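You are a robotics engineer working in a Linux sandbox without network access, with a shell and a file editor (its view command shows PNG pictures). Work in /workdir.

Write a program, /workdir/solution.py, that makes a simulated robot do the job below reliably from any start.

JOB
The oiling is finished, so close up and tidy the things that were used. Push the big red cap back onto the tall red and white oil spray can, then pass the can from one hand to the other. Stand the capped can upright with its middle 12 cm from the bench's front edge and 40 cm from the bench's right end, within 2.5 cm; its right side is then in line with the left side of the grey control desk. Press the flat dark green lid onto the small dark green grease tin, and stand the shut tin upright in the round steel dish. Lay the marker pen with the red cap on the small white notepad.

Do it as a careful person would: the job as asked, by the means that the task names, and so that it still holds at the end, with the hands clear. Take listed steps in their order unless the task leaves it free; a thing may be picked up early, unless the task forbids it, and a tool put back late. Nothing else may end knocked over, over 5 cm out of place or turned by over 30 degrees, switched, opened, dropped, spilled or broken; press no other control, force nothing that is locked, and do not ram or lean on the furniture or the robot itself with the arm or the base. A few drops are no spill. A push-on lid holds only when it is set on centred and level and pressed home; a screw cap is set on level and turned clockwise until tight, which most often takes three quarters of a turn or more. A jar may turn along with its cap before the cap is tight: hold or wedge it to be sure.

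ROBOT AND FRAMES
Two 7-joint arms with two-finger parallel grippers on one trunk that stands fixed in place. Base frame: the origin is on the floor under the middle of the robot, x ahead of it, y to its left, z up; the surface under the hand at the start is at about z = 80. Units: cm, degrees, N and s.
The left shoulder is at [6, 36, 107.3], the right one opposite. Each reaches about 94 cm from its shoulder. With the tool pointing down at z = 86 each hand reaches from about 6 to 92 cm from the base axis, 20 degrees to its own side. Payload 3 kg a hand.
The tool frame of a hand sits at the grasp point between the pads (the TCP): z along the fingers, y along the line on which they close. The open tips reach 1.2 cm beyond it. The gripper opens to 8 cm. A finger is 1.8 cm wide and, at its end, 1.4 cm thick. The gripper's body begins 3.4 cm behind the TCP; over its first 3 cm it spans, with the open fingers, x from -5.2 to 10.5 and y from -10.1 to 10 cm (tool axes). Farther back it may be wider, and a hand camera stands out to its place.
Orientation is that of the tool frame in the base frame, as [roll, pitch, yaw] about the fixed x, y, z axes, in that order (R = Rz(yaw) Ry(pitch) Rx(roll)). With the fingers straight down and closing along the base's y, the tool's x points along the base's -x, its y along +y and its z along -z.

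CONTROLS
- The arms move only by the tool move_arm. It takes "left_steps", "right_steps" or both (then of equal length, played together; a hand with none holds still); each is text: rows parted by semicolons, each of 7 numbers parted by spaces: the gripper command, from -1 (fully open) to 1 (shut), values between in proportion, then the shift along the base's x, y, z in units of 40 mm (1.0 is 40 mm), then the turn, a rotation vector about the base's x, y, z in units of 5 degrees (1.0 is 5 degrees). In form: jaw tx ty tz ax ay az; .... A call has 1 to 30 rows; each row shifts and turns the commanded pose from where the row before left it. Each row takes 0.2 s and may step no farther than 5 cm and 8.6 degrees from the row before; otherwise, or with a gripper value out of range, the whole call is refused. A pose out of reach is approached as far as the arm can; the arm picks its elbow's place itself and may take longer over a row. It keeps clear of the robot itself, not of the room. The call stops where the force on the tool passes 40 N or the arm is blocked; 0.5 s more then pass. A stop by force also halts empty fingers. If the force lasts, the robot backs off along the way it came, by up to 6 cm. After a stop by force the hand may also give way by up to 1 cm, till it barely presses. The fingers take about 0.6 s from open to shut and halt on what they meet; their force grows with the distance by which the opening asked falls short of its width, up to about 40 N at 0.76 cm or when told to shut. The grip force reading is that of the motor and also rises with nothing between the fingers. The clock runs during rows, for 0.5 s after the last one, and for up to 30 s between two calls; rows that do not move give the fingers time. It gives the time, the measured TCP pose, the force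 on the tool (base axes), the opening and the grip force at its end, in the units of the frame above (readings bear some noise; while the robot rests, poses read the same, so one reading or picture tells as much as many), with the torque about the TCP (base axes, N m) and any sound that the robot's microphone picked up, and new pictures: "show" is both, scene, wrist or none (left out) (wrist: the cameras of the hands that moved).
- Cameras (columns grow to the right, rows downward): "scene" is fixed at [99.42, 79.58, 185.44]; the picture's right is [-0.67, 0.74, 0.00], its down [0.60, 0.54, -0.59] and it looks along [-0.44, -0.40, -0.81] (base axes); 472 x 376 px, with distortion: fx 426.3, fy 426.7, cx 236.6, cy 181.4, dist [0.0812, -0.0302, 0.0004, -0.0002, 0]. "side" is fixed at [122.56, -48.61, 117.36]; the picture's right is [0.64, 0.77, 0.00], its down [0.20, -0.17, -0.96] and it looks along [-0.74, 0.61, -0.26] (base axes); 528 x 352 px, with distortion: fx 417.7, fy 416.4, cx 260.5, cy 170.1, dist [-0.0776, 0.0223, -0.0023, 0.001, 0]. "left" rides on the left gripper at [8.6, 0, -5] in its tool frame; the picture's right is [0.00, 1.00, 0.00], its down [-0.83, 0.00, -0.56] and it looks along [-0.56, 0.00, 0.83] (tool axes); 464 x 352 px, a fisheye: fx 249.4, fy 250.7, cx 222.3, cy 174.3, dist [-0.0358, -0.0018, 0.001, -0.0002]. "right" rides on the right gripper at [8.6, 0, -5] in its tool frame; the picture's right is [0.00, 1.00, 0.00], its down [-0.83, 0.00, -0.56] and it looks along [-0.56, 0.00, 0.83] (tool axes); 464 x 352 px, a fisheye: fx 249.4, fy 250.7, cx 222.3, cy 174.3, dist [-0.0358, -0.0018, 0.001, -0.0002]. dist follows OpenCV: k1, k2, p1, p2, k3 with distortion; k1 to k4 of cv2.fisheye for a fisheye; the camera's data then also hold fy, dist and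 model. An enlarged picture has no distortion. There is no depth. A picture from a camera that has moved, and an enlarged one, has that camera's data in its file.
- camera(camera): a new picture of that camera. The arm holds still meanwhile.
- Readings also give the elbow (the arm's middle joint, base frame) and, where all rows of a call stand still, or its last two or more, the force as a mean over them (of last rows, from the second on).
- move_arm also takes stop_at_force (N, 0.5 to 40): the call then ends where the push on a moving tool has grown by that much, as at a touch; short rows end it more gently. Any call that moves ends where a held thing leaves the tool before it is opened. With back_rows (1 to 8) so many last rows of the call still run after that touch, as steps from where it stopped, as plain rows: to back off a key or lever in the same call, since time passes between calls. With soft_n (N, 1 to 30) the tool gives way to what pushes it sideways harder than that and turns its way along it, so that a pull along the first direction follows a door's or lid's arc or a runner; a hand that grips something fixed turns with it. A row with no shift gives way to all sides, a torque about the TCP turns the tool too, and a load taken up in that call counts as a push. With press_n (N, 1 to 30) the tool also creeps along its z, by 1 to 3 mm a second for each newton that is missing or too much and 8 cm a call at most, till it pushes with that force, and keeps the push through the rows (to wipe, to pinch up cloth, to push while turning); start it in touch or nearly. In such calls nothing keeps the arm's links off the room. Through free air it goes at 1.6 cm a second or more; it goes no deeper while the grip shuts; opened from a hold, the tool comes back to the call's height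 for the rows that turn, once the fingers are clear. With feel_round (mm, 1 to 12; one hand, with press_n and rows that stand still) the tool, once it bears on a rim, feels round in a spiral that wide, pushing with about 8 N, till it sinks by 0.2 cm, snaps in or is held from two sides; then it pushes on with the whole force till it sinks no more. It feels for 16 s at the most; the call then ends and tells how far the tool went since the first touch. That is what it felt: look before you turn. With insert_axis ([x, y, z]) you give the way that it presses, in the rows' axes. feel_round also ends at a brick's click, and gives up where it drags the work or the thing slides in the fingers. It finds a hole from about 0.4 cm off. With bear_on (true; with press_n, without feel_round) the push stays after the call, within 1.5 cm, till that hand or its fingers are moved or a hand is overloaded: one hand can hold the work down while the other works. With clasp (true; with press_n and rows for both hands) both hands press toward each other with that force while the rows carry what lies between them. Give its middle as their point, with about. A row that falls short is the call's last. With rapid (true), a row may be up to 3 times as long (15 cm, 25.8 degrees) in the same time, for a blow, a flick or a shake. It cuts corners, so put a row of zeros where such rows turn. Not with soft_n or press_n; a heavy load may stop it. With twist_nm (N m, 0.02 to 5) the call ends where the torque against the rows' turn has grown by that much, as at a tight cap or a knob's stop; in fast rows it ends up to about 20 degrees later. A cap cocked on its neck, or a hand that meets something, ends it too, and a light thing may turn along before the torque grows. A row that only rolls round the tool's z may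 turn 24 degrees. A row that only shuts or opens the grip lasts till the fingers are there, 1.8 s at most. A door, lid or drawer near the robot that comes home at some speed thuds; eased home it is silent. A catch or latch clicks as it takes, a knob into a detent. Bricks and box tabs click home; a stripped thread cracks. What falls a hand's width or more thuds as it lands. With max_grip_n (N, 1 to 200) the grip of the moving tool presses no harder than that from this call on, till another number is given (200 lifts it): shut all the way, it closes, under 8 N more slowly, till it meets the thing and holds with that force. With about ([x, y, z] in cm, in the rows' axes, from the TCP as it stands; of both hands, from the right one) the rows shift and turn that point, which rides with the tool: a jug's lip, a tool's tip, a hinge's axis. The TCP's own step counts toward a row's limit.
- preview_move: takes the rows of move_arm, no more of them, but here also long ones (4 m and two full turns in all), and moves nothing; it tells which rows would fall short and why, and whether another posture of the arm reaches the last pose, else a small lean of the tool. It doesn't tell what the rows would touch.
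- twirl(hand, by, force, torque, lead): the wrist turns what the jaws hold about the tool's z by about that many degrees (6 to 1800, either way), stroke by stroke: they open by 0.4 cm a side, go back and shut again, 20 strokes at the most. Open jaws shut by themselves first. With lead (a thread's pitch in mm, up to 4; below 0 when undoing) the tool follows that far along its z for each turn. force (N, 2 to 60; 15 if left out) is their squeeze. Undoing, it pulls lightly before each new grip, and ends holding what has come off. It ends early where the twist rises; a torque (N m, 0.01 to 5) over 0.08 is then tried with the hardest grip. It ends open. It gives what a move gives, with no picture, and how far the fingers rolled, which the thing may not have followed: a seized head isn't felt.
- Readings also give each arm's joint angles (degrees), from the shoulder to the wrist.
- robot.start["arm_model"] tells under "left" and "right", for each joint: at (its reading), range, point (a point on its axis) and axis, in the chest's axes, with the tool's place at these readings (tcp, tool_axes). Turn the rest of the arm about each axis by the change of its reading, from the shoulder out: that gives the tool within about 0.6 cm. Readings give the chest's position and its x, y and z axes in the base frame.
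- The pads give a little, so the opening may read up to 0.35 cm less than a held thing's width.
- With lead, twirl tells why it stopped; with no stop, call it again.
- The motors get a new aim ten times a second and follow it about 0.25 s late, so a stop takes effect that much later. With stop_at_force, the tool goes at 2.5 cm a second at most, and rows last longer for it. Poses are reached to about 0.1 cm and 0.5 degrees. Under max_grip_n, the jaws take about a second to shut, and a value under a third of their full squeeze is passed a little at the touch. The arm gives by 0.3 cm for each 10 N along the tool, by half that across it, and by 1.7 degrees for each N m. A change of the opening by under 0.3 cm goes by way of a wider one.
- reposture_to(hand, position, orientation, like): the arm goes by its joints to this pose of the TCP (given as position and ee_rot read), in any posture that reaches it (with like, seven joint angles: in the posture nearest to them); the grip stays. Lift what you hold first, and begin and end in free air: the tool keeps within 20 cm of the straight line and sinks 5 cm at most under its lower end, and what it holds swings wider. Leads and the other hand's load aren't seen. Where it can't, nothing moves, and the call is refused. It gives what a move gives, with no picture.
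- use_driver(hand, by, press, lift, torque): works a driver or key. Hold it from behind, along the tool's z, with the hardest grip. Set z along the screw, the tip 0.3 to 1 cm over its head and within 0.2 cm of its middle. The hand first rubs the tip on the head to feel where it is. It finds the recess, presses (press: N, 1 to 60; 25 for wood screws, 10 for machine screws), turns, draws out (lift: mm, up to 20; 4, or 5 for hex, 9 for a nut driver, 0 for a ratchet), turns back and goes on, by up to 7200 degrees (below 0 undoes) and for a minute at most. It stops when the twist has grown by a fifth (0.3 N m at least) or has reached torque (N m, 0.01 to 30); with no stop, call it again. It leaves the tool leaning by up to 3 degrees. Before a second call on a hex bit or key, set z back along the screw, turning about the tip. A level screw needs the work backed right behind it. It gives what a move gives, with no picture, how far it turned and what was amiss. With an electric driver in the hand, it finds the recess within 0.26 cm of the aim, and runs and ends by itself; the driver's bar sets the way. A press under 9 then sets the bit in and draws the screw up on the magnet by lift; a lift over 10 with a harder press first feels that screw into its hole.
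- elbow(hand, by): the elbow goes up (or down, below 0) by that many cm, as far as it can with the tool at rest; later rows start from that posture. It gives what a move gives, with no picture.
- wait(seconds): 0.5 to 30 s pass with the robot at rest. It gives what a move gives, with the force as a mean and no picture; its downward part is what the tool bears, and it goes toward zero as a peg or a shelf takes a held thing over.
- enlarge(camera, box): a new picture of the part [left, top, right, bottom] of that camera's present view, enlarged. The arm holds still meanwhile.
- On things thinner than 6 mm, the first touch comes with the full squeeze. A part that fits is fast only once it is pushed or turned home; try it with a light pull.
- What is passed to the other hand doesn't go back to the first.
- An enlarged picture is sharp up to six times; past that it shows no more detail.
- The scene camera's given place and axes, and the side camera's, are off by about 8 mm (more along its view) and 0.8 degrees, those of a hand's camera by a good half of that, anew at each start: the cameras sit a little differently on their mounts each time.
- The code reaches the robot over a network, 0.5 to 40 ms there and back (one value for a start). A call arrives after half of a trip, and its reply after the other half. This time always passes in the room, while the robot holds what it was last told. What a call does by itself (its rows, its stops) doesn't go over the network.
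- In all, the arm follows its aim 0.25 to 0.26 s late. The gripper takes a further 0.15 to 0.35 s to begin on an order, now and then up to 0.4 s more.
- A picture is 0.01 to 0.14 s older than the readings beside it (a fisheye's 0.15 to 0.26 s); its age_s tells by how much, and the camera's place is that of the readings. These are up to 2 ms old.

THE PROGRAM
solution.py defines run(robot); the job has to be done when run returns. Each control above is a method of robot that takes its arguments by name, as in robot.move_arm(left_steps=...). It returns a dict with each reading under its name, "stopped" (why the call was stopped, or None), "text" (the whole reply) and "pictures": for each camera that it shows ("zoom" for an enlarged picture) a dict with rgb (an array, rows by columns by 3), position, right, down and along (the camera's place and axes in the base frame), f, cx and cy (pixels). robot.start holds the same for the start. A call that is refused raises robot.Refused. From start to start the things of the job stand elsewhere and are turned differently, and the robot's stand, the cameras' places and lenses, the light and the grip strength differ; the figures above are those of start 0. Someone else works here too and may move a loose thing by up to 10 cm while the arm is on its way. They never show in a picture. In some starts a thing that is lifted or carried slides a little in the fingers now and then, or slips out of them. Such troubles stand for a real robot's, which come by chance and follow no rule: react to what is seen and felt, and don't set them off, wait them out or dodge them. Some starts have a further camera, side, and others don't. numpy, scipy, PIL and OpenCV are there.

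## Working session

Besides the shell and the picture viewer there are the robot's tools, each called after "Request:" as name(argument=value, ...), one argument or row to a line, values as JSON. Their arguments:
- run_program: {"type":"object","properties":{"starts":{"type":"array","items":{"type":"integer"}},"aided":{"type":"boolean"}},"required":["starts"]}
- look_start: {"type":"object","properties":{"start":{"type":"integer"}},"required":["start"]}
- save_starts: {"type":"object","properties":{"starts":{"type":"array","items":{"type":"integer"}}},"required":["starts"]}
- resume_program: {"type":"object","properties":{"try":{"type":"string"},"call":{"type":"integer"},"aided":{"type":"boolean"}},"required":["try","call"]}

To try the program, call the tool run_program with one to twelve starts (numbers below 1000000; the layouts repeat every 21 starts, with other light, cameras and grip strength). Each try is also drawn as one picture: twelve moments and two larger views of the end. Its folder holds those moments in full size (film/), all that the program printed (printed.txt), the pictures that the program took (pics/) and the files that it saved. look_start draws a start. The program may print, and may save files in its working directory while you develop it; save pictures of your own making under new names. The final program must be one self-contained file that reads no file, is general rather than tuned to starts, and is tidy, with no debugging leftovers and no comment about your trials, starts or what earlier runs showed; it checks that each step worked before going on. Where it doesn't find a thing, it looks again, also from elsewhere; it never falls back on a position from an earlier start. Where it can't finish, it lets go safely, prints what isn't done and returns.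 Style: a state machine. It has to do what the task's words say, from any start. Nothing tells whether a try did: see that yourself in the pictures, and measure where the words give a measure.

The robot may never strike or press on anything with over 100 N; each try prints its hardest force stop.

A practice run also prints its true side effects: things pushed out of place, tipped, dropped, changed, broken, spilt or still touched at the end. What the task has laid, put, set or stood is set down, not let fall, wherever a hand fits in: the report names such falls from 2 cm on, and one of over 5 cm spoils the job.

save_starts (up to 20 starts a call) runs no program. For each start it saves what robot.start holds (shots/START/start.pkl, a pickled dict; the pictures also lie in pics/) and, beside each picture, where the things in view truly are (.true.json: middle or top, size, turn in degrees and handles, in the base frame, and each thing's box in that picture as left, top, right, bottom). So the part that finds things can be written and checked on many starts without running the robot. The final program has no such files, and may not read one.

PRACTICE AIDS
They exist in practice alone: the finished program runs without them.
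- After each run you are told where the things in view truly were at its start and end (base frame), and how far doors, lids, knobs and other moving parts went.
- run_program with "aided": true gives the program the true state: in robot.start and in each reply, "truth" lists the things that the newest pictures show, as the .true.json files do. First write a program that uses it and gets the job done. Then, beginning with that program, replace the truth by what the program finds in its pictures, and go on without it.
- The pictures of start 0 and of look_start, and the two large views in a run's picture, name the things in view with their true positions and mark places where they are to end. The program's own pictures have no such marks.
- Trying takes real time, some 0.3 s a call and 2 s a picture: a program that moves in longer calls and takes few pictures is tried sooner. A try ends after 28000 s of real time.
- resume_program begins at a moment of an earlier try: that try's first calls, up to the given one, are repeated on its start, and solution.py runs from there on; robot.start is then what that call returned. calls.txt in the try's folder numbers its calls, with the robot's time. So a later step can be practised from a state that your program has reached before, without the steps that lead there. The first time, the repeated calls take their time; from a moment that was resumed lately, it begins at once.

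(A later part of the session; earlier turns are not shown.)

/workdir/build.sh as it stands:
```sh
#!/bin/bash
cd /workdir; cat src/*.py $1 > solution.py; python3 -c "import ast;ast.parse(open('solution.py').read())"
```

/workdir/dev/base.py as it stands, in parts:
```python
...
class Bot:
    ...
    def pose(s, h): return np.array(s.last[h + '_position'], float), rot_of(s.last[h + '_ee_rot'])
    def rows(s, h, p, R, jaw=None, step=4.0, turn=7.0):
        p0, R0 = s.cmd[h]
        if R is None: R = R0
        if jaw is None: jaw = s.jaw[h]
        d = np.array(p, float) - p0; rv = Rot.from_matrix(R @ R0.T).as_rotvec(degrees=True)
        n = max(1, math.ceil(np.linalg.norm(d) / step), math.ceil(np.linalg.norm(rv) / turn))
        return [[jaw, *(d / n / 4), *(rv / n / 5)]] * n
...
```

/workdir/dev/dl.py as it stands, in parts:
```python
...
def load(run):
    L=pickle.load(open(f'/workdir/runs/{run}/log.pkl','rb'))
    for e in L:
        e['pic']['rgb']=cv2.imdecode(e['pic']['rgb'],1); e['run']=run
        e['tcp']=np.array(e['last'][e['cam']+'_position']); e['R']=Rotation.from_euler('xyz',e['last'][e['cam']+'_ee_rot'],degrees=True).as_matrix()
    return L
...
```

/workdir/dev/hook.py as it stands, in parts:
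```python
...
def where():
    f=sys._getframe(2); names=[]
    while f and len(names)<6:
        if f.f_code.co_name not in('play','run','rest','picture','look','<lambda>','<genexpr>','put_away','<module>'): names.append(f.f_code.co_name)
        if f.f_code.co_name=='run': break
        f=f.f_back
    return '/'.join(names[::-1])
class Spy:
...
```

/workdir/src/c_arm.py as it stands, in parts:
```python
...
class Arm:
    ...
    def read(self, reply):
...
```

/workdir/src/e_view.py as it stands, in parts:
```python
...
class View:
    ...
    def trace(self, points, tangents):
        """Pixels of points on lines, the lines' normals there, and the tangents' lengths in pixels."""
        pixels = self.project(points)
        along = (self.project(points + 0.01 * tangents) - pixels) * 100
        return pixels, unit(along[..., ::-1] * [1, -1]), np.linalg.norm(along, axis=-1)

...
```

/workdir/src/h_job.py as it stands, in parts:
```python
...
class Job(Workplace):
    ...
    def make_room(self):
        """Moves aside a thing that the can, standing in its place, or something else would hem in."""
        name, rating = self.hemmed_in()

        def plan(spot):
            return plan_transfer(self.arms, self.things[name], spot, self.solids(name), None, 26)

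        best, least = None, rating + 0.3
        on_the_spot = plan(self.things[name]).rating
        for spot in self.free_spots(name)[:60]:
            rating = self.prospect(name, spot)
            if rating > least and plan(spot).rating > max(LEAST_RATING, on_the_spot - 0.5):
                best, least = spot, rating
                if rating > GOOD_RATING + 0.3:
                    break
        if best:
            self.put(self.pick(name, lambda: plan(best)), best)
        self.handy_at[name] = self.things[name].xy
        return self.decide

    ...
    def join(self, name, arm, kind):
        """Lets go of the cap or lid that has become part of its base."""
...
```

```bash
cd /workdir && awk '$1>=100 && $1<=127' runs/022_start62/trace.txt | sed -E 's/ T\[[^]]*\]//; s/ F\[[^]]*\]//' | cut -c1-230; grep -n "make_room" runs/022_start62/trace.txt | grep -E "close|lower" | cut -c1-160
```

```text
100 t174.6 pass_can/move r n3  -> [61.1, -6.4, 92.02] [87.3, -89.8, -177.1] w7.97 j[1, 35, 10, 114, 95, 80, 30]  
101 t175.9 pass_can l n4  -> [60.93, 0.06, 99.46] [179.9, 0.4, 89.9] w6.52 j[16, 24, 19, 99, -9, 58, -52]  
102 t178.8 pass_can/feel r n12 {'stop_at_force': 5.0} -> [60.96, -0.34, 91.97] [125.0, -89.8, 145.1] w7.97 j[5, 37, 13, 112, 99, 75, 30]  
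103 t180.5 pass_can/close/set_opening r n1  -> [60.87, -0.35, 91.99] [123.7, -89.8, 146.5] w6.52 j[5, 37, 13, 112, 99, 75, 30]  
104 t181.4 pass_can/let_go/set_opening l n1  -> [60.92, 0.06, 99.44] [179.7, 0.4, 89.9] w7.98 j[16, 24, 19, 99, -9, 58, -51]  
105 t182.3 pass_can/move l n2  -> [60.93, -0.0, 104.58] [179.7, 0.4, 89.9] w7.98 j[16, 21, 20, 96, -8, 64, -52]  
106 t185.9 pass_can/park/move l n15  -> [41.81, 46.17, 110.17] [-180.0, 0.1, -179.9] w7.98 j[-13, -33, -2, 146, -1, 67, -15]  
107 t190.6 stand_can/lower/feel r n22 {'stop_at_force': 3.0} -> [60.98, -0.42, 87.66] [112.4, -89.7, 157.8] w6.52 j[5, 43, 13, 109, 98, 76, 26] stopped in row 21 (right hand): touch 
108 t191.7 stand_can/lower/let_go/set_opening r n1  -> [60.97, -0.42, 87.65] [-5.3, -89.8, -84.5] w7.97 j[5, 43, 13, 109, 98, 76, 27]  
109 t193.2 stand_can/withdraw/move r n5  -> [60.93, -7.29, 88.05] [-38.3, -89.4, -51.6] w7.97 j[0, 41, 10, 112, 94, 81, 27]  
110 t194.8 stand_can/withdraw/move r n5  -> [61.0, -15.35, 101.97] [-55.4, -89.5, -34.6] w7.97 j[-7, 22, 8, 120, 88, 88, 39]  
111 t195.6 draw_back/draw_back/halt l n1  -> [41.82, 46.11, 110.2] [179.8, 0.0, 179.9] w7.98 j[-13, -33, -2, 146, -2, 67, -15]  
112 t196.3 draw_back/draw_back/halt r n1  -> [61.0, -15.31, 101.97] [-37.8, -89.4, -52.0] w7.97 j[-7, 22, 8, 120, 88, 88, 39]  
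113 t200.5 survey/look_round/travel/move r n18  -> [62.47, -25.94, 113.29] [-180.0, -26.2, -179.7] w7.97 j[3, 22, 7, 78, 2, 107, 10]  
114 t201.3 survey/look_round r n1  -> [62.48, -25.92, 113.3] [-179.9, -26.1, -179.8] w7.97 j[3, 22, 7, 78, 2, 107, 10]  
115 pic right survey/look_round
116 t203.7 survey/look_round/travel/move r n9  -> [62.36, -1.84, 113.37] [180.0, -26.2, 165.1] w7.97 j[19, 38, 12, 55, 11, 107, 46]  
117 t204.5 survey/look_round r n1  -> [62.35, -1.86, 113.39] [179.8, -26.3, 165.3] w7.97 j[18, 37, 12, 55, 11, 107, 46]  
118 pic right survey/look_round
119 t208.9 survey/look_round/travel/park/move r n15  -> [42.24, -46.09, 110.13] [179.9, -0.2, -179.7] w7.97 j[-2, -32, -12, 145, -7, 67, -10]  
120 t211.9 survey/look_round/travel/move l n12  -> [66.45, 18.29, 113.4] [-179.8, -25.8, 179.9] w7.98 j[5, 37, 15, 55, 0, 114, 19]  
121 t212.7 survey/look_round l n1  -> [66.48, 18.34, 113.33] [-179.8, -25.9, 179.8] w7.98 j[5, 37, 15, 55, 0, 114, 19]  
122 pic left survey/look_round
123 t214.9 survey/look_round/travel/move l n8  -> [66.45, 42.27, 113.17] [-179.6, -25.9, 179.7] w7.98 j[-10, 30, 8, 65, -5, 111, -4]  
124 t215.7 survey/look_round l n1  -> [66.44, 42.24, 113.16] [-179.8, -25.9, 179.8] w7.98 j[-10, 30, 8, 65, -5, 111, -4]  
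125 pic left survey/look_round
125   seen dish [0.32 0.57], pad [-0.06  0.2 ], can [0.22 0.26], tin [0.18 0.33], pen [0.07 0.13], lid [-0.1   0.07] missing []
126 t226.8 shut_tin/pick/travel/move l n20  -> [56.76, -24.85, 101.09] [-179.9, -0.4, -165.2] w6.88 j[46, 64, 15, 27, -13, 90, 68]  {'left hand out of reach, approached as far as the arm can': 'row 20 (row 20: the arm is stretched
127 t227.6 shut_tin/pick/travel/move l n1  -> [56.73, -24.85, 101.11] [-179.9, -0.4, -165.3] w6.88 j[46, 64, 15, 27, -13, 90, 67]  {'left hand out of reach, approached as far as the arm can': 'row 1 (row 1: the arm is stretched; s
41:38 t75.4 make_room/pick/close/set_opening r n1  -> [71.97, -2.01, 81.41] [179.8, -0.2, 164.9] w4.57 F[0.07, 0.1, 0.12] T[0.0, 0.0, 0.02] j[26, 53, 1, 75, -1,
45:41 t85.6 make_room/put/set_down/lower/feel r n9 {'stop_at_force': 3.0} -> [57.05, -25.87, 81.39] [-180.0, -0.3, -165.2] w4.57 F[-0.6, 0.0, 0.7] T[0.0, -0.03,
46:42 t86.7 make_room/put/set_down/lower/let_go/set_opening r n1  -> [57.0, -25.9, 81.39] [-180.0, -0.3, -165.2] w5.90 F[0.0, -0.05, 0.03] T[0.0, -0.02, 0.01] j
```

View /workdir/runs/022_start62/film.png

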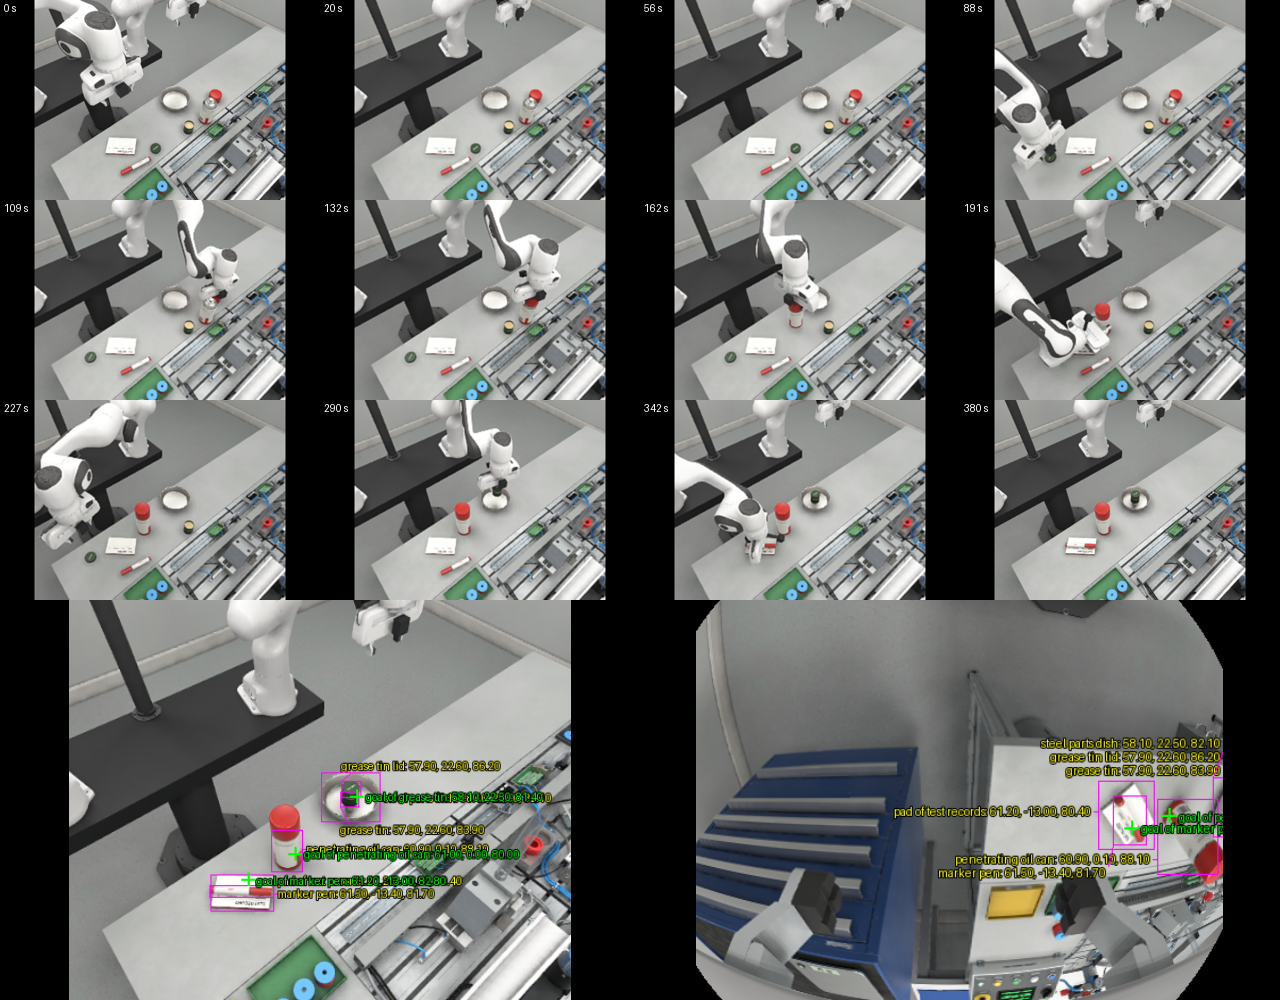

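```bash
cd /workdir && python3 - <<'EOF'
import glob,re
for f in sorted(glob.glob('runs/0*/trace.txt')):
    L=open(f).read().split('\n'); t0=None
    for i,l in enumerate(L):
        m=re.match(r'(\d+) t([\d.]+) (\S+) .*-> (\[[^]]*\])',l)
        if not m: continue
        if 'close' in m[3] or ('pick' in m[3] and 'set_opening' in m[3]): t0=float(m[2]); p0=m[4]
        if 'left the tool' in l:
            print(f.split('/')[1],m[1],m[3][:40],'dt %.1f'%(float(m[2])-t0) if t0 else '',p0,m[4],re.search(r'row \d+',l)[0] if 'row' in l else '')
EOF
cat dev/offl.py | head -40
```

```text
import sys,pickle,time,types
src=''.join(open(f'/workdir/src/{f}.py').read() for f in ('a_head','b_world','c_arm','d_plan'))
exec(src)
np.set_printoptions(precision=1,suppress=True,linewidth=200)
L=pickle.load(open('/workdir/dev/layouts.pkl','rb'))
def setup(s):
    robot=types.SimpleNamespace(start=pickle.load(open(f'/workdir/shots/{s}/start.pkl','rb')))
    l=L[s]; b=Bench(*l['bench'][:2],0); l.setdefault('cap',(b.x+21,b.y+80,0))
    T={n:Thing(n,*l[n],lying=n in('pen','pad')) for n in l if n!='bench'}
    return Arm(robot,'left'),Arm(robot,'right'),b,T
if __name__=='__main__':
  for s in range(21):
    le,ri,b,T=setup(s); t0=time.time()
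    sol=lambda T,*ex:[t.solid() for n,t in T.items() if n not in ex]+b.equipment()
    f=lambda p:'%4.1f %s %4.0f/%4.0f p%3.0f'%(p.rating,p.arm.side[0],p.pick[3],p.place[3],p.pick[4])
    out=[]
    out.append('cap '+f(plan_transfer([le],T['cap'],T['cap'].at(T['can'].xy,floor=93),sol(T,'cap'),sol(T,'cap','can'),8)))
    out.append('lid0 '+f(plan_transfer([le,ri],T['lid'],T['lid'],sol(T,'lid'))))
    del T['cap']; T['can']=Thing('capped can',*b.to_base(*CAN_PLACE))
    out.append('lid '+f(plan_transfer([le,ri],T['lid'],T['lid'],sol(T,'lid'))))
    out.append('on '+f(plan_transfer([le,ri],T['lid'].at(T['tin'].xy,floor=84.3),T['lid'].at(T['tin'].xy,floor=84.3),sol(T,'lid','tin'),steepest=0)))
    del T['lid']
    out.append('tin '+f(plan_transfer([le,ri],T['tin'],T['tin'].at(T['dish'].xy,floor=81.4),sol(T,'tin'),sol(T,'tin','dish'),26)))
    del T['tin']
    out.append('pen '+f(plan_transfer([le,ri],T['pen'],T['pen'].at(T['pad'].xy,floor=80.8,yaw=T['pad'].yaw),sol(T,'pen'),sol(T,'pen','pad'),26)))
    print('%2d'%s,' | '.join(out),'%.1f'%(time.time()-t0))Traceback (most recent call last):
  File "<stdin>", line 9, in <module>
NameError: name 'p0' is not defined. Did you mean: 't0'?
```

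```bash
cd /workdir && python3 - <<'EOF'
import glob,re
for f in sorted(glob.glob('runs/0*/trace.txt')):
    L=open(f).read().split('\n'); t0=None; p0=None
    for i,l in enumerate(L):
        m=re.match(r'(\d+) t([\d.]+) (\S+) .*-> (\[[^]]*\])',l)
        if not m: continue
        if 'close' in m[3] or ('pick' in m[3] and 'set_opening' in m[3]): t0=float(m[2]); p0=m[4]
        if 'left the tool' in l:
            print(f.split('/')[1],m[1],m[3][:40],'dt %.1f'%(float(m[2])-t0) if t0 else '',p0,m[4],re.search(r'row \d+',l)[0] if 'row' in l else '')
EOF
```

```text
009_start2 97 right  None [64.44, -16.61, 89.38] row 11
009_start3 22 left  None [63.89, 6.14, 83.32] row 27
009_start7 23 left  None [72.21, -7.08, 96.99] row 9
010_start8 57 cap_can/bring/travel/move dt 4.5 [64.98, 34.8, 83.08] [70.6, 19.15, 103.11] row 18
010_start8 182 recover/recover/free_hands/put/travel/mo dt 19.7 [64.9, -19.12, 81.55] [65.2, -19.51, 115.22] row 15
011_start8 126 stow_tin/bring/travel/move dt 3.8 [68.59, 2.88, 83.33] [60.57, 13.36, 91.76] row 14
014_start3 56 cap_can/bring/travel/move dt 4.2 [64.88, 30.05, 82.98] [65.01, 28.91, 91.73] row 15
015_start2 51 cap_can/bring/travel/move dt 6.9 [69.97, 39.85, 83.05] [64.66, 28.33, 87.77] row 27
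015_start3 192 lay_pen/bring/travel/move dt 3.7 [67.6, -22.68, 81.53] [63.09, -23.2, 83.37] row 11
016_start23 167 lay_pen/put_away/pick/travel/move dt 22.0 [76.9, -1.39, 82.71] [62.19, 10.8, 101.11] row 9
016_start3 155 lay_pen/put_away/bring/travel/move dt 4.4 [67.65, -22.63, 81.53] [51.07, -24.84, 85.83] row 17
016_start7 153 lay_pen/put_away/bring/travel/move dt 6.1 [73.36, -20.46, 81.58] [56.14, -20.4, 85.26] row 22
016_start8 83 pass_can/travel/move dt 4.7 [70.3, 19.19, 94.91] [60.65, 2.95, 99.17] row 16
020_start3 43 make_room/put/travel/move dt 6.5 [66.9, -11.96, 81.38] [63.23, 4.6, 83.89] row 27
020_start8 128 shut_tin/bring/travel/move dt 3.4 [67.06, -27.68, 81.45] [67.51, -26.41, 86.07] row 10
020_start8 222 lay_pen/bring/travel/move dt 3.5 [64.83, -19.12, 81.43] [61.53, -21.6, 85.56] row 12
021_start44 57 cap_can/bring/travel/move dt 3.6 [69.98, 39.88, 82.2] [64.26, 32.1, 86.37] row 13
021_start44 120 pass_can/travel/move dt 3.1 [74.39, 24.23, 95.15] [73.76, 21.07, 99.37] row 10
021_start7 118 shut_tin/bring/travel/move dt 7.8 [63.23, 29.34, 81.36] [74.71, 13.79, 87.41] row 30
022_start58 56 make_room/put/travel/move dt 4.0 [78.22, -17.63, 81.52] [77.89, -19.18, 85.33] row 14
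022_start58 106 cap_can/bring/travel/move dt 3.5 [75.0, 34.85, 82.05] [75.67, 33.36, 87.14] row 10
022_start59 170 lay_pen/bring/travel/move dt 3.6 [72.38, -18.59, 81.42] [69.57, -21.12, 83.48] row 12
022_start60 56 cap_can/bring/travel/move dt 3.3 [75.01, 40.04, 82.07] [72.08, 34.94, 86.49] row 11
022_start61 128 shut_tin/bring/travel/move dt 4.5 [66.92, 5.58, 81.34] [59.77, 7.03, 84.5] row 17
```

```bash
cd /workdir && sed -i 's/for spot in self.free_spots(name)\[:60\]:/for spot in self.free_spots(name):/' src/h_job.py && grep -n "free_spots(name)" src/h_job.py && ./build.sh dev/hook.py && echo ok
```

```text
95:        for spot in self.free_spots(name):
ok
```

Request:
run_program(
  starts=[64,65,66,67,68,69,70,71,72,73,74,83],
  aided=true,
)

```text
start 64: the program ran to its end; ended at 409 s after 209 calls; force stops 0; side effects: none; picture: runs/023_start64/film.png
truly, at the start (base frame, cm): penetrating oil can middle [76.2, 18.0, 88.1], turned -90.0 degrees; front of the bench top [68.2, 30.0, 80.0], turned -90.0 degrees; grease tin middle [74.0, -4.4, 82.5], turned 156.0 degrees; parts dish top [63.3, 11.2, 81.4], turned -98.0 degrees; marker pen middle [78.0, -26.0, 80.9], turned -90.0 degrees; pad of test records middle [61.7, -21.4, 80.4], turned 86.0 degrees; steel parts dish middle [63.3, 11.2, 82.1], turned -98.0 degrees; grease tin lid middle [77.0, -12.0, 80.5], turned -90.0 degrees
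truly, at the end (base frame, cm): penetrating oil can middle [65.9, -9.2, 88.1], turned -150.0 degrees; front of the bench top [68.2, 30.0, 80.0], turned -90.0 degrees; grease tin middle [63.1, 11.3, 83.9], turned 125.0 degrees; parts dish top [63.3, 11.2, 81.4], turned -98.0 degrees; marker pen middle [61.5, -21.5, 81.7], turned -109.0 degrees; pad of test records middle [61.7, -21.4, 80.4], turned 85.0 degrees
truly, parts that move: upper coils slides from 0 (shut) to 8 (open) mm: 0 at the start, 0 to 0 on the way, 0 at the end; spring feeder slide slides from 0 (shut) to 66 (open) mm: 0 at the start, 0 to 0 on the way, 0 at the end
The job is done.

start 65: the program ran to its end; ended at 376 s after 218 calls; force stops 0; side effects: none; picture: runs/023_start65/film.png
truly, at the start (base frame, cm): penetrating oil can middle [74.3, 24.3, 88.1], turned -111.0 degrees; front of the bench top [63.2, 40.0, 80.0], turned -90.0 degrees; grease tin middle [73.7, 5.7, 82.5], turned -139.0 degrees; parts dish top [60.8, 14.9, 81.4], turned -178.0 degrees; marker pen middle [73.0, -16.0, 80.9], turned -90.0 degrees; pad of test records middle [64.1, -16.6, 80.4], turned -111.0 degrees; grease tin lid middle [72.0, -2.0, 80.5], turned -90.0 degrees; steel parts dish middle [60.8, 14.9, 82.1], turned -178.0 degrees; lid middle [70.0, 40.0, 82.3], turned -90.0 degrees; tray of finished cylinders middle [84.2, -15.5, 80.6], turned -90.0 degrees; end cap middle [86.5, -15.6, 82.9], turned -50.0 degrees; end cap middle [86.7, -10.7, 82.9], turned -90.0 degrees; end cap middle [86.7, -20.7, 82.9], turned -10.0 degrees
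truly, at the end (base frame, cm): penetrating oil can middle [61.3, 0.2, 88.1], turned 159.0 degrees; front of the bench top [63.2, 40.0, 80.0], turned -90.0 degrees; grease tin middle [60.8, 15.0, 83.9], turned 162.0 degrees; parts dish top [60.8, 14.9, 81.4], turned -178.0 degrees; marker pen middle [64.0, -16.8, 81.7], turned -111.0 degrees; pad of test records middle [64.1, -16.6, 80.4], turned -111.0 degrees; grease tin lid middle [60.8, 15.0, 86.2], turned 135.0 degrees
truly, parts that move: spring feeder slide slides from 0 (shut) to 66 (open) mm: 0 at the start, 0 to 0 on the way, 0 at the end; upper coils slides from 0 (shut) to 8 (open) mm: 0 at the start, 0 to 0 on the way, 0 at the end
The job is done.

start 66: the program ran to its end; ended at 331 s after 194 calls; force stops 0; side effects: none; picture: runs/023_start66/film.png
truly, at the start (base frame, cm): penetrating oil can middle [67.3, 18.7, 88.1], turned -61.0 degrees; front of the bench top [58.2, 30.0, 80.0], turned -90.0 degrees; grease tin middle [70.8, 0.7, 82.5], turned -21.0 degrees; parts dish top [51.0, 18.0, 81.4], turned 102.0 degrees; marker pen middle [67.4, -22.6, 80.9], turned -101.0 degrees; pad of test records middle [50.7, -24.7, 80.4], turned 28.0 degrees; grease tin lid middle [67.0, -12.0, 80.5], turned -90.0 degrees; end cap middle [81.5, -25.6, 82.9], turned -50.0 degrees; end cap middle [81.7, -20.7, 82.9], turned -90.0 degrees; end cap middle [81.7, -30.7, 82.9], turned -10.0 degrees; tray of finished cylinders middle [79.2, -25.5, 80.6], turned -90.0 degrees; finished cylinder middle [81.5, -25.6, 81.5], turned -50.0 degrees; finished cylinder middle [81.7, -20.7, 81.5], turned -90.0 degrees; finished cylinder middle [81.7, -30.7, 81.5], turned -10.0 degrees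; reject tray middle [79.2, -42.0, 80.6], turned -90.0 degrees; lid middle [65.0, 30.0, 82.3], turned -90.0 degrees
truly, at the end (base frame, cm): penetrating oil can middle [55.3, -9.9, 88.1], turned -120.0 degrees; front of the bench top [58.2, 30.0, 80.0], turned -90.0 degrees; grease tin middle [50.7, 18.2, 83.9], turned -36.0 degrees; parts dish top [51.0, 18.0, 81.4], turned 102.0 degrees; marker pen middle [50.5, -24.8, 81.7], turned -151.0 degrees; pad of test records middle [50.7, -24.7, 80.4], turned 28.0 degrees; grease tin lid middle [50.7, 18.2, 86.2], turned -134.0 degrees; lid middle [55.3, -9.9, 95.3], turned -134.0 degrees; steel parts dish middle [51.0, 18.0, 82.1], turned 102.0 degrees
truly, parts that move: spring feeder slide slides from 0 (shut) to 66 (open) mm: 0 at the start, 0 to 0 on the way, 0 at the end; upper coils slides from 0 (shut) to 8 (open) mm: 0 at the start, 0 to 0 on the way, 0 at the end
The job is done.

start 67: the program ran to its end; ended at 336 s after 194 calls; force stops 0; side effects: none; picture: runs/023_start67/film.png
truly, at the start (base frame, cm): penetrating oil can middle [66.2, 18.0, 88.1], turned -90.0 degrees; front of the bench top [58.2, 30.0, 80.0], turned -90.0 degrees; grease tin middle [69.1, -5.2, 82.5], turned -86.0 degrees; parts dish top [51.1, 3.0, 81.4], turned -92.0 degrees; marker pen middle [68.0, -26.0, 80.9], turned -90.0 degrees; pad of test records middle [58.4, -22.6, 80.4], turned 161.0 degrees; grease tin lid middle [67.0, -12.0, 80.5], turned -90.0 degrees; lid middle [65.0, 30.0, 82.3], turned -90.0 degrees; steel parts dish middle [51.1, 3.0, 82.1], turned -92.0 degrees; end cap middle [81.7, -20.6, 82.9], turned -90.0 degrees; end cap middle [81.5, -25.6, 82.9],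 turned -50.0 degrees; tray of finished cylinders middle [79.2, -25.5, 80.6], turned -90.0 degrees; finished cylinder middle [81.7, -20.6, 81.5], turned -90.0 degrees; end cap middle [81.7, -30.6, 82.9], turned -10.0 degrees; finished cylinder middle [81.5, -25.6, 81.5], turned -50.0 degrees; finished cylinder middle [81.7, -30.6, 81.5], turned -10.0 degrees
truly, at the end (base frame, cm): penetrating oil can middle [56.1, -10.3, 88.1], turned -150.0 degrees; front of the bench top [58.2, 30.0, 80.0], turned -90.0 degrees; grease tin middle [50.9, 3.1, 83.9], turned -130.0 degrees; parts dish top [51.1, 3.0, 81.4], turned -92.0 degrees; marker pen middle [58.3, -22.6, 81.7], turned -79.0 degrees; pad of test records middle [58.4, -22.6, 80.4], turned 161.0 degrees; lid middle [56.1, -10.3, 95.3], turned -135.0 degrees
truly, parts that move: spring feeder slide slides from 0 (shut) to 66 (open) mm: 0 at the start, 0 to 0 on the way, 0 at the end; upper coils slides from 0 (shut) to 8 (open) mm: 0 at the start, 0 to 0 on the way, 0 at the end
The job is done.

start 68: the program ran to its end; ended at 363 s after 196 calls; force stops 0; side effects: none; picture: runs/023_start68/film.png
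truly, at the start (base frame, cm): penetrating oil can middle [72.3, 24.4, 88.1], turned 39.0 degrees; front of the bench top [63.2, 35.0, 80.0], turned -90.0 degrees; grease tin middle [75.8, 2.5, 82.5], turned -51.0 degrees; parts dish top [56.2, 11.7, 81.4], turned -10.0 degrees; marker pen middle [68.8, -20.5, 80.9], turned -96.0 degrees; pad of test records middle [56.1, -18.0, 80.4], turned -8.0 degrees; lid middle [70.0, 35.0, 82.3], turned -90.0 degrees; end cap middle [86.7, -25.7, 82.9], turned -10.0 degrees; end cap middle [86.5, -20.6, 82.9], turned -50.0 degrees; steel parts dish middle [56.2, 11.7, 82.1], turned -10.0 degrees; grease tin lid middle [72.0, -7.0, 80.5], turned -90.0 degrees; end cap middle [86.7, -15.7, 82.9], turned -90.0 degrees; tray of finished cylinders middle [84.2, -20.5, 80.6], turned -90.0 degrees; finished cylinder middle [86.7, -25.7, 81.5], turned -10.0 degrees; finished cylinder middle [86.5, -20.6, 81.5], turned -50.0 degrees; finished cylinder middle [86.7, -15.7, 81.5], turned -90.0 degrees
truly, at the end (base frame, cm): penetrating oil can middle [61.2, -5.1, 88.1], turned -31.0 degrees; front of the bench top [63.2, 35.0, 80.0], turned -90.0 degrees; grease tin middle [55.9, 12.0, 83.9], turned -50.0 degrees; parts dish top [56.2, 11.7, 81.4], turned -10.0 degrees; marker pen middle [56.2, -18.2, 81.7], turned 22.0 degrees; pad of test records middle [56.1, -18.0, 80.4], turned -8.0 degrees; grease tin lid middle [55.9, 12.0, 86.2], turned 31.0 degrees
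truly, parts that move: spring feeder slide slides from 0 (shut) to 66 (open) mm: 0 at the start, 0 to 0 on the way, 0 at the end; upper coils slides from 0 (shut) to 8 (open) mm: 0 at the start, 0 to 0 on the way, 0 at the end
The job is done.

start 69: the program ran to its end; ended at 356 s after 204 calls; force stops 0; side effects: none; picture: runs/023_start69/film.png
truly, at the start (base frame, cm): penetrating oil can middle [68.6, 27.3, 88.1], turned -82.0 degrees; front of the bench top [58.2, 40.0, 80.0], turned -90.0 degrees; grease tin middle [64.5, 11.9, 82.5], turned -69.0 degrees; parts dish top [52.3, 25.5, 81.4], turned 91.0 degrees; marker pen middle [68.0, -16.0, 80.9], turned -90.0 degrees; pad of test records middle [51.5, -11.5, 80.4], turned -155.0 degrees; lid middle [65.0, 40.0, 82.3], turned -90.0 degrees; steel parts dish middle [52.3, 25.5, 82.1], turned 91.0 degrees; grease tin lid middle [67.0, -2.0, 80.5], turned -90.0 degrees; end cap middle [81.5, -15.6, 82.9], turned -50.0 degrees; end cap middle [81.7, -10.6, 82.9], turned -90.0 degrees; end cap middle [81.7, -20.6, 82.9], turned -10.0 degrees; tray of finished cylinders middle [79.2, -15.5, 80.6], turned -90.0 degrees; finished cylinder middle [81.5, -15.6, 81.5], turned -50.0 degrees; finished cylinder middle [81.7, -10.6, 81.5], turned -90.0 degrees; finished cylinder middle [81.7, -20.6, 81.5], turned -10.0 degrees
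truly, at the end (base frame, cm): penetrating oil can middle [56.2, -0.6, 88.1], turned -141.0 degrees; front of the bench top [58.2, 40.0, 80.0], turned -90.0 degrees; grease tin middle [51.9, 25.7, 83.9], turned -84.0 degrees; parts dish top [52.3, 25.5, 81.4], turned 91.0 degrees; marker pen middle [51.5, -11.7, 81.7], turned 26.0 degrees; pad of test records middle [51.5, -11.5, 80.4], turned -155.0 degrees; grease tin lid middle [51.9, 25.7, 86.2], turned -135.0 degrees; steel parts dish middle [52.3, 25.5, 82.1], turned 91.0 degrees
truly, parts that move: spring feeder slide slides from 0 (shut) to 66 (open) mm: 0 at the start, 0 to 0 on the way, 0 at the end; upper coils slides from 0 (shut) to 8 (open) mm: 0 at the start, 0 to 0 on the way, 0 at the end
The job is done.

start 70: the program ran to its end; ended at 341 s after 193 calls; force stops 0; side effects: none; picture: runs/023_start70/film.png
truly, at the start (base frame, cm): penetrating oil can middle [76.0, 20.3, 88.1], turned -167.0 degrees; front of the bench top [63.2, 35.0, 80.0], turned -90.0 degrees; grease tin middle [75.8, 3.9, 82.5], turned -118.0 degrees; parts dish top [59.1, 14.4, 81.4], turned 123.0 degrees; marker pen middle [73.5, -20.4, 80.9], turned 80.0 degrees; pad of test records middle [56.1, -20.3, 80.4], turned 30.0 degrees; steel parts dish middle [59.1, 14.4, 82.1], turned 123.0 degrees; lid middle [70.0, 35.0, 82.3], turned -90.0 degrees; grease tin lid middle [72.0, -7.0, 80.5], turned -90.0 degrees; end cap middle [86.5, -20.6, 82.9], turned -50.0 degrees; end cap middle [86.7, -25.7, 82.9], turned -10.0 degrees; tray of finished cylinders middle [84.2, -20.5, 80.6], turned -90.0 degrees; end cap middle [86.7, -15.7, 82.9], turned -90.0 degrees; finished cylinder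 middle [86.5, -20.6, 81.5], turned -50.0 degrees; finished cylinder middle [86.7, -25.7, 81.5], turned -10.0 degrees; finished cylinder middle [86.7, -15.7, 81.5], turned -90.0 degrees
truly, at the end (base frame, cm): penetrating oil can middle [61.1, -5.1, 88.1], turned 133.0 degrees; front of the bench top [63.2, 35.0, 80.0], turned -90.0 degrees; grease tin middle [58.8, 14.4, 83.9], turned -118.0 degrees; parts dish top [59.1, 14.4, 81.4], turned 123.0 degrees; marker pen middle [56.5, -20.2, 81.7], turned 30.0 degrees; pad of test records middle [56.1, -20.3, 80.4], turned 30.0 degrees; grease tin lid middle [58.8, 14.4, 86.2], turned 14.0 degrees
truly, parts that move: spring feeder slide slides from 0 (shut) to 66 (open) mm: 0 at the start, 0 to 0 on the way, 0 at the end; upper coils slides from 0 (shut) to 8 (open) mm: 0 at the start, 0 to 0 on the way, 0 at the end
The job is done.

start 71: the program ran to its end; ended at 359 s after 197 calls; force stops 0; side effects: none; picture: runs/023_start71/film.png
truly, at the start (base frame, cm): penetrating oil can middle [70.3, 19.4, 88.1], turned -54.0 degrees; front of the bench top [58.2, 35.0, 80.0], turned -90.0 degrees; grease tin middle [68.8, 2.7, 82.5], turned -113.0 degrees; parts dish top [52.4, 14.9, 81.4], turned 108.0 degrees; marker pen middle [64.8, -19.0, 80.9], turned 155.0 degrees; pad of test records middle [49.4, -19.8, 80.4], turned -170.0 degrees; grease tin lid middle [67.0, -7.0, 80.5], turned -90.0 degrees; lid middle [65.0, 35.0, 82.3], turned -90.0 degrees; steel parts dish middle [52.4, 14.9, 82.1], turned 108.0 degrees; end cap middle [81.5, -20.6, 82.9], turned -50.0 degrees; end cap middle [81.7, -25.7, 82.9], turned -10.0 degrees; tray of finished cylinders middle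 [79.2, -20.5, 80.6], turned -90.0 degrees; end cap middle [81.7, -15.7, 82.9], turned -90.0 degrees; finished cylinder middle [81.5, -20.6, 81.5], turned -50.0 degrees; finished cylinder middle [81.7, -25.7, 81.5], turned -10.0 degrees; finished cylinder middle [81.7, -15.7, 81.5], turned -90.0 degrees
truly, at the end (base frame, cm): penetrating oil can middle [55.7, -4.9, 88.1], turned -123.0 degrees; front of the bench top [58.2, 35.0, 80.0], turned -90.0 degrees; grease tin middle [52.0, 15.0, 83.9], turned -112.0 degrees; parts dish top [52.4, 14.9, 81.4], turned 108.0 degrees; marker pen middle [49.2, -19.7, 81.7], turned -170.0 degrees; pad of test records middle [49.4, -19.8, 80.4], turned -170.0 degrees; grease tin lid middle [52.0, 15.0, 86.2], turned -164.0 degrees; steel parts dish middle [52.4, 14.9, 82.1], turned 108.0 degrees
truly, parts that move: upper coils slides from 0 (shut) to 8 (open) mm: 0 at the start, 0 to 0 on the way, 0 at the end; spring feeder slide slides from 0 (shut) to 66 (open) mm: 0 at the start, 0 to 0 on the way, 0 at the end; cap pusher slides from 0 (shut) to 83 (open) mm: 0 at the start, 0 to 0 on the way, 0 at the end
The job is done.

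start 72: the program ran to its end; ended at 340 s after 190 calls; force stops 0; side effects: none; picture: runs/023_start72/film.png
truly, at the start (base frame, cm): penetrating oil can middle [74.6, 23.2, 88.1], turned -75.0 degrees; front of the bench top [63.2, 35.0, 80.0], turned -90.0 degrees; grease tin middle [75.9, 4.6, 82.5], turned -75.0 degrees; parts dish top [56.5, 19.1, 81.4], turned 89.0 degrees; marker pen middle [51.6, -17.1, 80.9], turned 105.0 degrees; pad of test records middle [64.9, -19.4, 80.4], turned 33.0 degrees; steel parts dish middle [56.5, 19.1, 82.1], turned 89.0 degrees; lid middle [70.0, 35.0, 82.3], turned -90.0 degrees; grease tin lid middle [72.0, -7.0, 80.5], turned -90.0 degrees; end cap middle [86.5, -20.6, 82.9], turned -50.0 degrees; end cap middle [86.7, -15.7, 82.9], turned -90.0 degrees; tray of finished cylinders middle [84.2, -20.5, 80.6], turned -90.0 degrees; end cap middle [86.7, -25.7, 82.9], turned -10.0 degrees; finished cylinder middle [86.5, -20.6, 81.5], turned -50.0 degrees
truly, at the end (base frame, cm): penetrating oil can middle [61.2, -5.2, 88.1], turned -135.0 degrees; front of the bench top [63.2, 35.0, 80.0], turned -90.0 degrees; grease tin middle [56.1, 19.2, 83.9], turned -75.0 degrees; parts dish top [56.5, 19.1, 81.4], turned 89.0 degrees; marker pen middle [65.2, -19.2, 81.7], turned 48.0 degrees; pad of test records middle [64.9, -19.4, 80.4], turned 33.0 degrees; grease tin lid middle [56.1, 19.2, 86.2], turned -150.0 degrees; steel parts dish middle [56.5, 19.1, 82.1], turned 89.0 degrees
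truly, parts that move: upper coils slides from 0 (shut) to 8 (open) mm: 0 at the start, 0 to 0 on the way, 0 at the end; spring feeder slide slides from 0 (shut) to 66 (open) mm: 0 at the start, 0 to 0 on the way, 0 at the end
The job is done.

start 73: the program ran to its end; ended at 354 s after 198 calls; force stops 0; side effects: none; picture: runs/023_start73/film.png
truly, at the start (base frame, cm): penetrating oil can middle [69.6, 29.5, 88.1], turned 10.0 degrees; front of the bench top [63.2, 40.0, 80.0], turned -90.0 degrees; grease tin middle [71.9, 4.4, 82.5], turned -101.0 degrees; parts dish top [61.2, 17.0, 81.4], turned -90.0 degrees; marker pen middle [72.7, -13.0, 80.9], turned -59.0 degrees; pad of test records middle [58.6, -16.5, 80.4], turned 46.0 degrees; grease tin lid middle [72.0, -2.0, 80.5], turned -90.0 degrees; steel parts dish middle [61.2, 17.0, 82.1], turned -90.0 degrees
truly, at the end (base frame, cm): penetrating oil can middle [61.7, -0.1, 88.1], turned -50.0 degrees; front of the bench top [63.2, 40.0, 80.0], turned -90.0 degrees; grease tin middle [61.0, 16.6, 83.9], turned -116.0 degrees; parts dish top [61.2, 17.0, 81.4], turned -90.0 degrees; marker pen middle [58.9, -16.3, 81.7], turned 46.0 degrees; pad of test records middle [58.7, -16.5, 80.4], turned 47.0 degrees; grease tin lid middle [61.0, 16.6, 86.2], turned -136.0 degrees
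truly, parts that move: spring feeder slide slides from 0 (shut) to 66 (open) mm: 0 at the start, 0 to 0 on the way, 0 at the end; upper coils slides from 0 (shut) to 8 (open) mm: 0 at the start, 0 to 0 on the way, 0 at the end
The job is done.

start 74: the program ran to its end; ended at 401 s after 208 calls; force stops 0; side effects: none; picture: runs/023_start74/film.png
truly, at the start (base frame, cm): penetrating oil can middle [76.2, 23.0, 88.1], turned -90.0 degrees; front of the bench top [68.2, 35.0, 80.0], turned -90.0 degrees; grease tin middle [81.7, 1.8, 82.5], turned -152.0 degrees; parts dish top [66.2, 12.0, 81.4], turned -90.0 degrees; marker pen middle [74.3, -20.3, 80.9], turned 97.0 degrees; pad of test records middle [59.9, -21.5, 80.4], turned -138.0 degrees; grease tin lid middle [77.0, -7.0, 80.5], turned -90.0 degrees; steel parts dish middle [66.2, 12.0, 82.1], turned -90.0 degrees
truly, at the end (base frame, cm): penetrating oil can middle [66.4, -5.0, 88.1], turned -150.0 degrees; front of the bench top [68.2, 35.0, 80.0], turned -90.0 degrees; grease tin middle [65.8, 12.0, 83.9], turned -136.0 degrees; parts dish top [66.2, 12.0, 81.4], turned -90.0 degrees; marker pen middle [59.9, -21.6, 81.7], turned 42.0 degrees; pad of test records middle [59.9, -21.5, 80.4], turned -138.0 degrees
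truly, parts that move: spring feeder slide slides from 0 (shut) to 66 (open) mm: 0 at the start, 0 to 0 on the way, 0 at the end; upper coils slides from 0 (shut) to 8 (open) mm: 0 at the start, 0 to 0 on the way, 0 at the end
The job is done.

start 83: the program ran to its end; ended at 348 s after 200 calls; force stops 0; side effects: none; picture: runs/023_start83/film.png
truly, at the start (base frame, cm): penetrating oil can middle [75.6, 26.8, 88.1], turned -137.0 degrees; front of the bench top [63.2, 40.0, 80.0], turned -90.0 degrees; grease tin middle [74.6, 15.9, 82.5], turned 82.0 degrees; parts dish top [58.1, 22.5, 81.4], turned -15.0 degrees; marker pen middle [72.8, -13.3, 80.9], turned -101.0 degrees; pad of test records middle [61.2, -13.0, 80.4], turned -133.0 degrees; steel parts dish middle [58.1, 22.5, 82.1], turned -15.0 degrees; grease tin lid middle [72.0, -2.0, 80.5], turned -90.0 degrees; lid middle [70.0, 40.0, 82.3], turned -90.0 degrees; end cap middle [86.5, -15.6, 82.9], turned -50.0 degrees; end cap middle [86.7, -10.6, 82.9], turned -90.0 degrees; tray of finished cylinders middle [84.2, -15.5, 80.6], turned -90.0 degrees; end cap middle [86.7, -20.6, 82.9], turned -10.0 degrees; finished cylinder middle [86.5, -15.6, 81.5], turned -50.0 degrees; finished cylinder middle [86.7, -10.6, 81.5], turned -90.0 degrees; finished cylinder middle [86.7, -20.6, 81.5], turned -10.0 degrees
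truly, at the end (base frame, cm): penetrating oil can middle [61.3, 0.3, 88.1], turned 163.0 degrees; front of the bench top [63.2, 40.0, 80.0], turned -90.0 degrees; grease tin middle [57.8, 22.5, 83.9], turned 82.0 degrees; parts dish top [58.1, 22.5, 81.4], turned -15.0 degrees; marker pen middle [61.5, -13.3, 81.7], turned 47.0 degrees; pad of test records middle [61.2, -13.0, 80.4], turned -133.0 degrees; grease tin lid middle [57.8, 22.5, 86.2], turned -75.0 degrees; steel parts dish middle [58.1, 22.5, 82.1], turned -15.0 degrees
truly, parts that move: spring feeder slide slides from 0 (shut) to 66 (open) mm: 0 at the start, 0 to 0 on the way, 0 at the end; upper coils slides from 0 (shut) to 8 (open) mm: 0 at the start, 0 to 0 on the way, 0 at the end
The job is done.
```

```bash
cd /workdir && cat > dev/inject.py <<'EOF'

# ======================= fault injection (development only) =======================
import random
INJECT=dict(cap=(14,34),can=(8,24),lid=(10,34),tin=(8,22),pen=(10,26))
_mv=Spy.move_arm
def _move_arm(s,**k):
    if not hasattr(s,'due'):
        rnd=random.Random(time.time_ns()); s.due={n:rnd.randint(*r) for n,r in INJECT.items()}
    h='left' if 'left_steps' in k else 'right'; arm=getattr(s.job,h,None)
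    if arm and arm.load and len(k)==1 and 'travel' in where() and arm.load.name in s.due and 'put_back' not in where():
        n=arm.load.name; rows=[r.split() for r in k[h+'_steps'].split(';')]
        if s.due[n]<len(rows):
            i=s.due.pop(n); rows=(rows+[['1']+['0']*6]*3)[:i+3]
            if i>23: _mv(s,**{h+'_steps':'; '.join(' '.join(r) for r in rows[:8])}); rows=rows[8:]; i-=8
            for r in rows[i:]: r[0]='%.3f'%max(-1,1-(arm.width+0.8)/4)
            rows+=[['1']+['0']*6]*4
            rep=dict(_mv(s,**{h+'_steps':'; '.join(' '.join(r) for r in rows)})); rep['stopped']='injected drop'
            print('   inject',n,'call',s.n,'at',rep[h+'_position'],'h %.1f'%(rep[h+'_position'][2]-arm.load.pose[2]))
            return rep
        s.due[n]-=len(rows)
    return _mv(s,**k)
Spy.move_arm=_move_arm
EOF
./build.sh "dev/hook.py dev/inject.py" && echo ok
```

```text
ok
```

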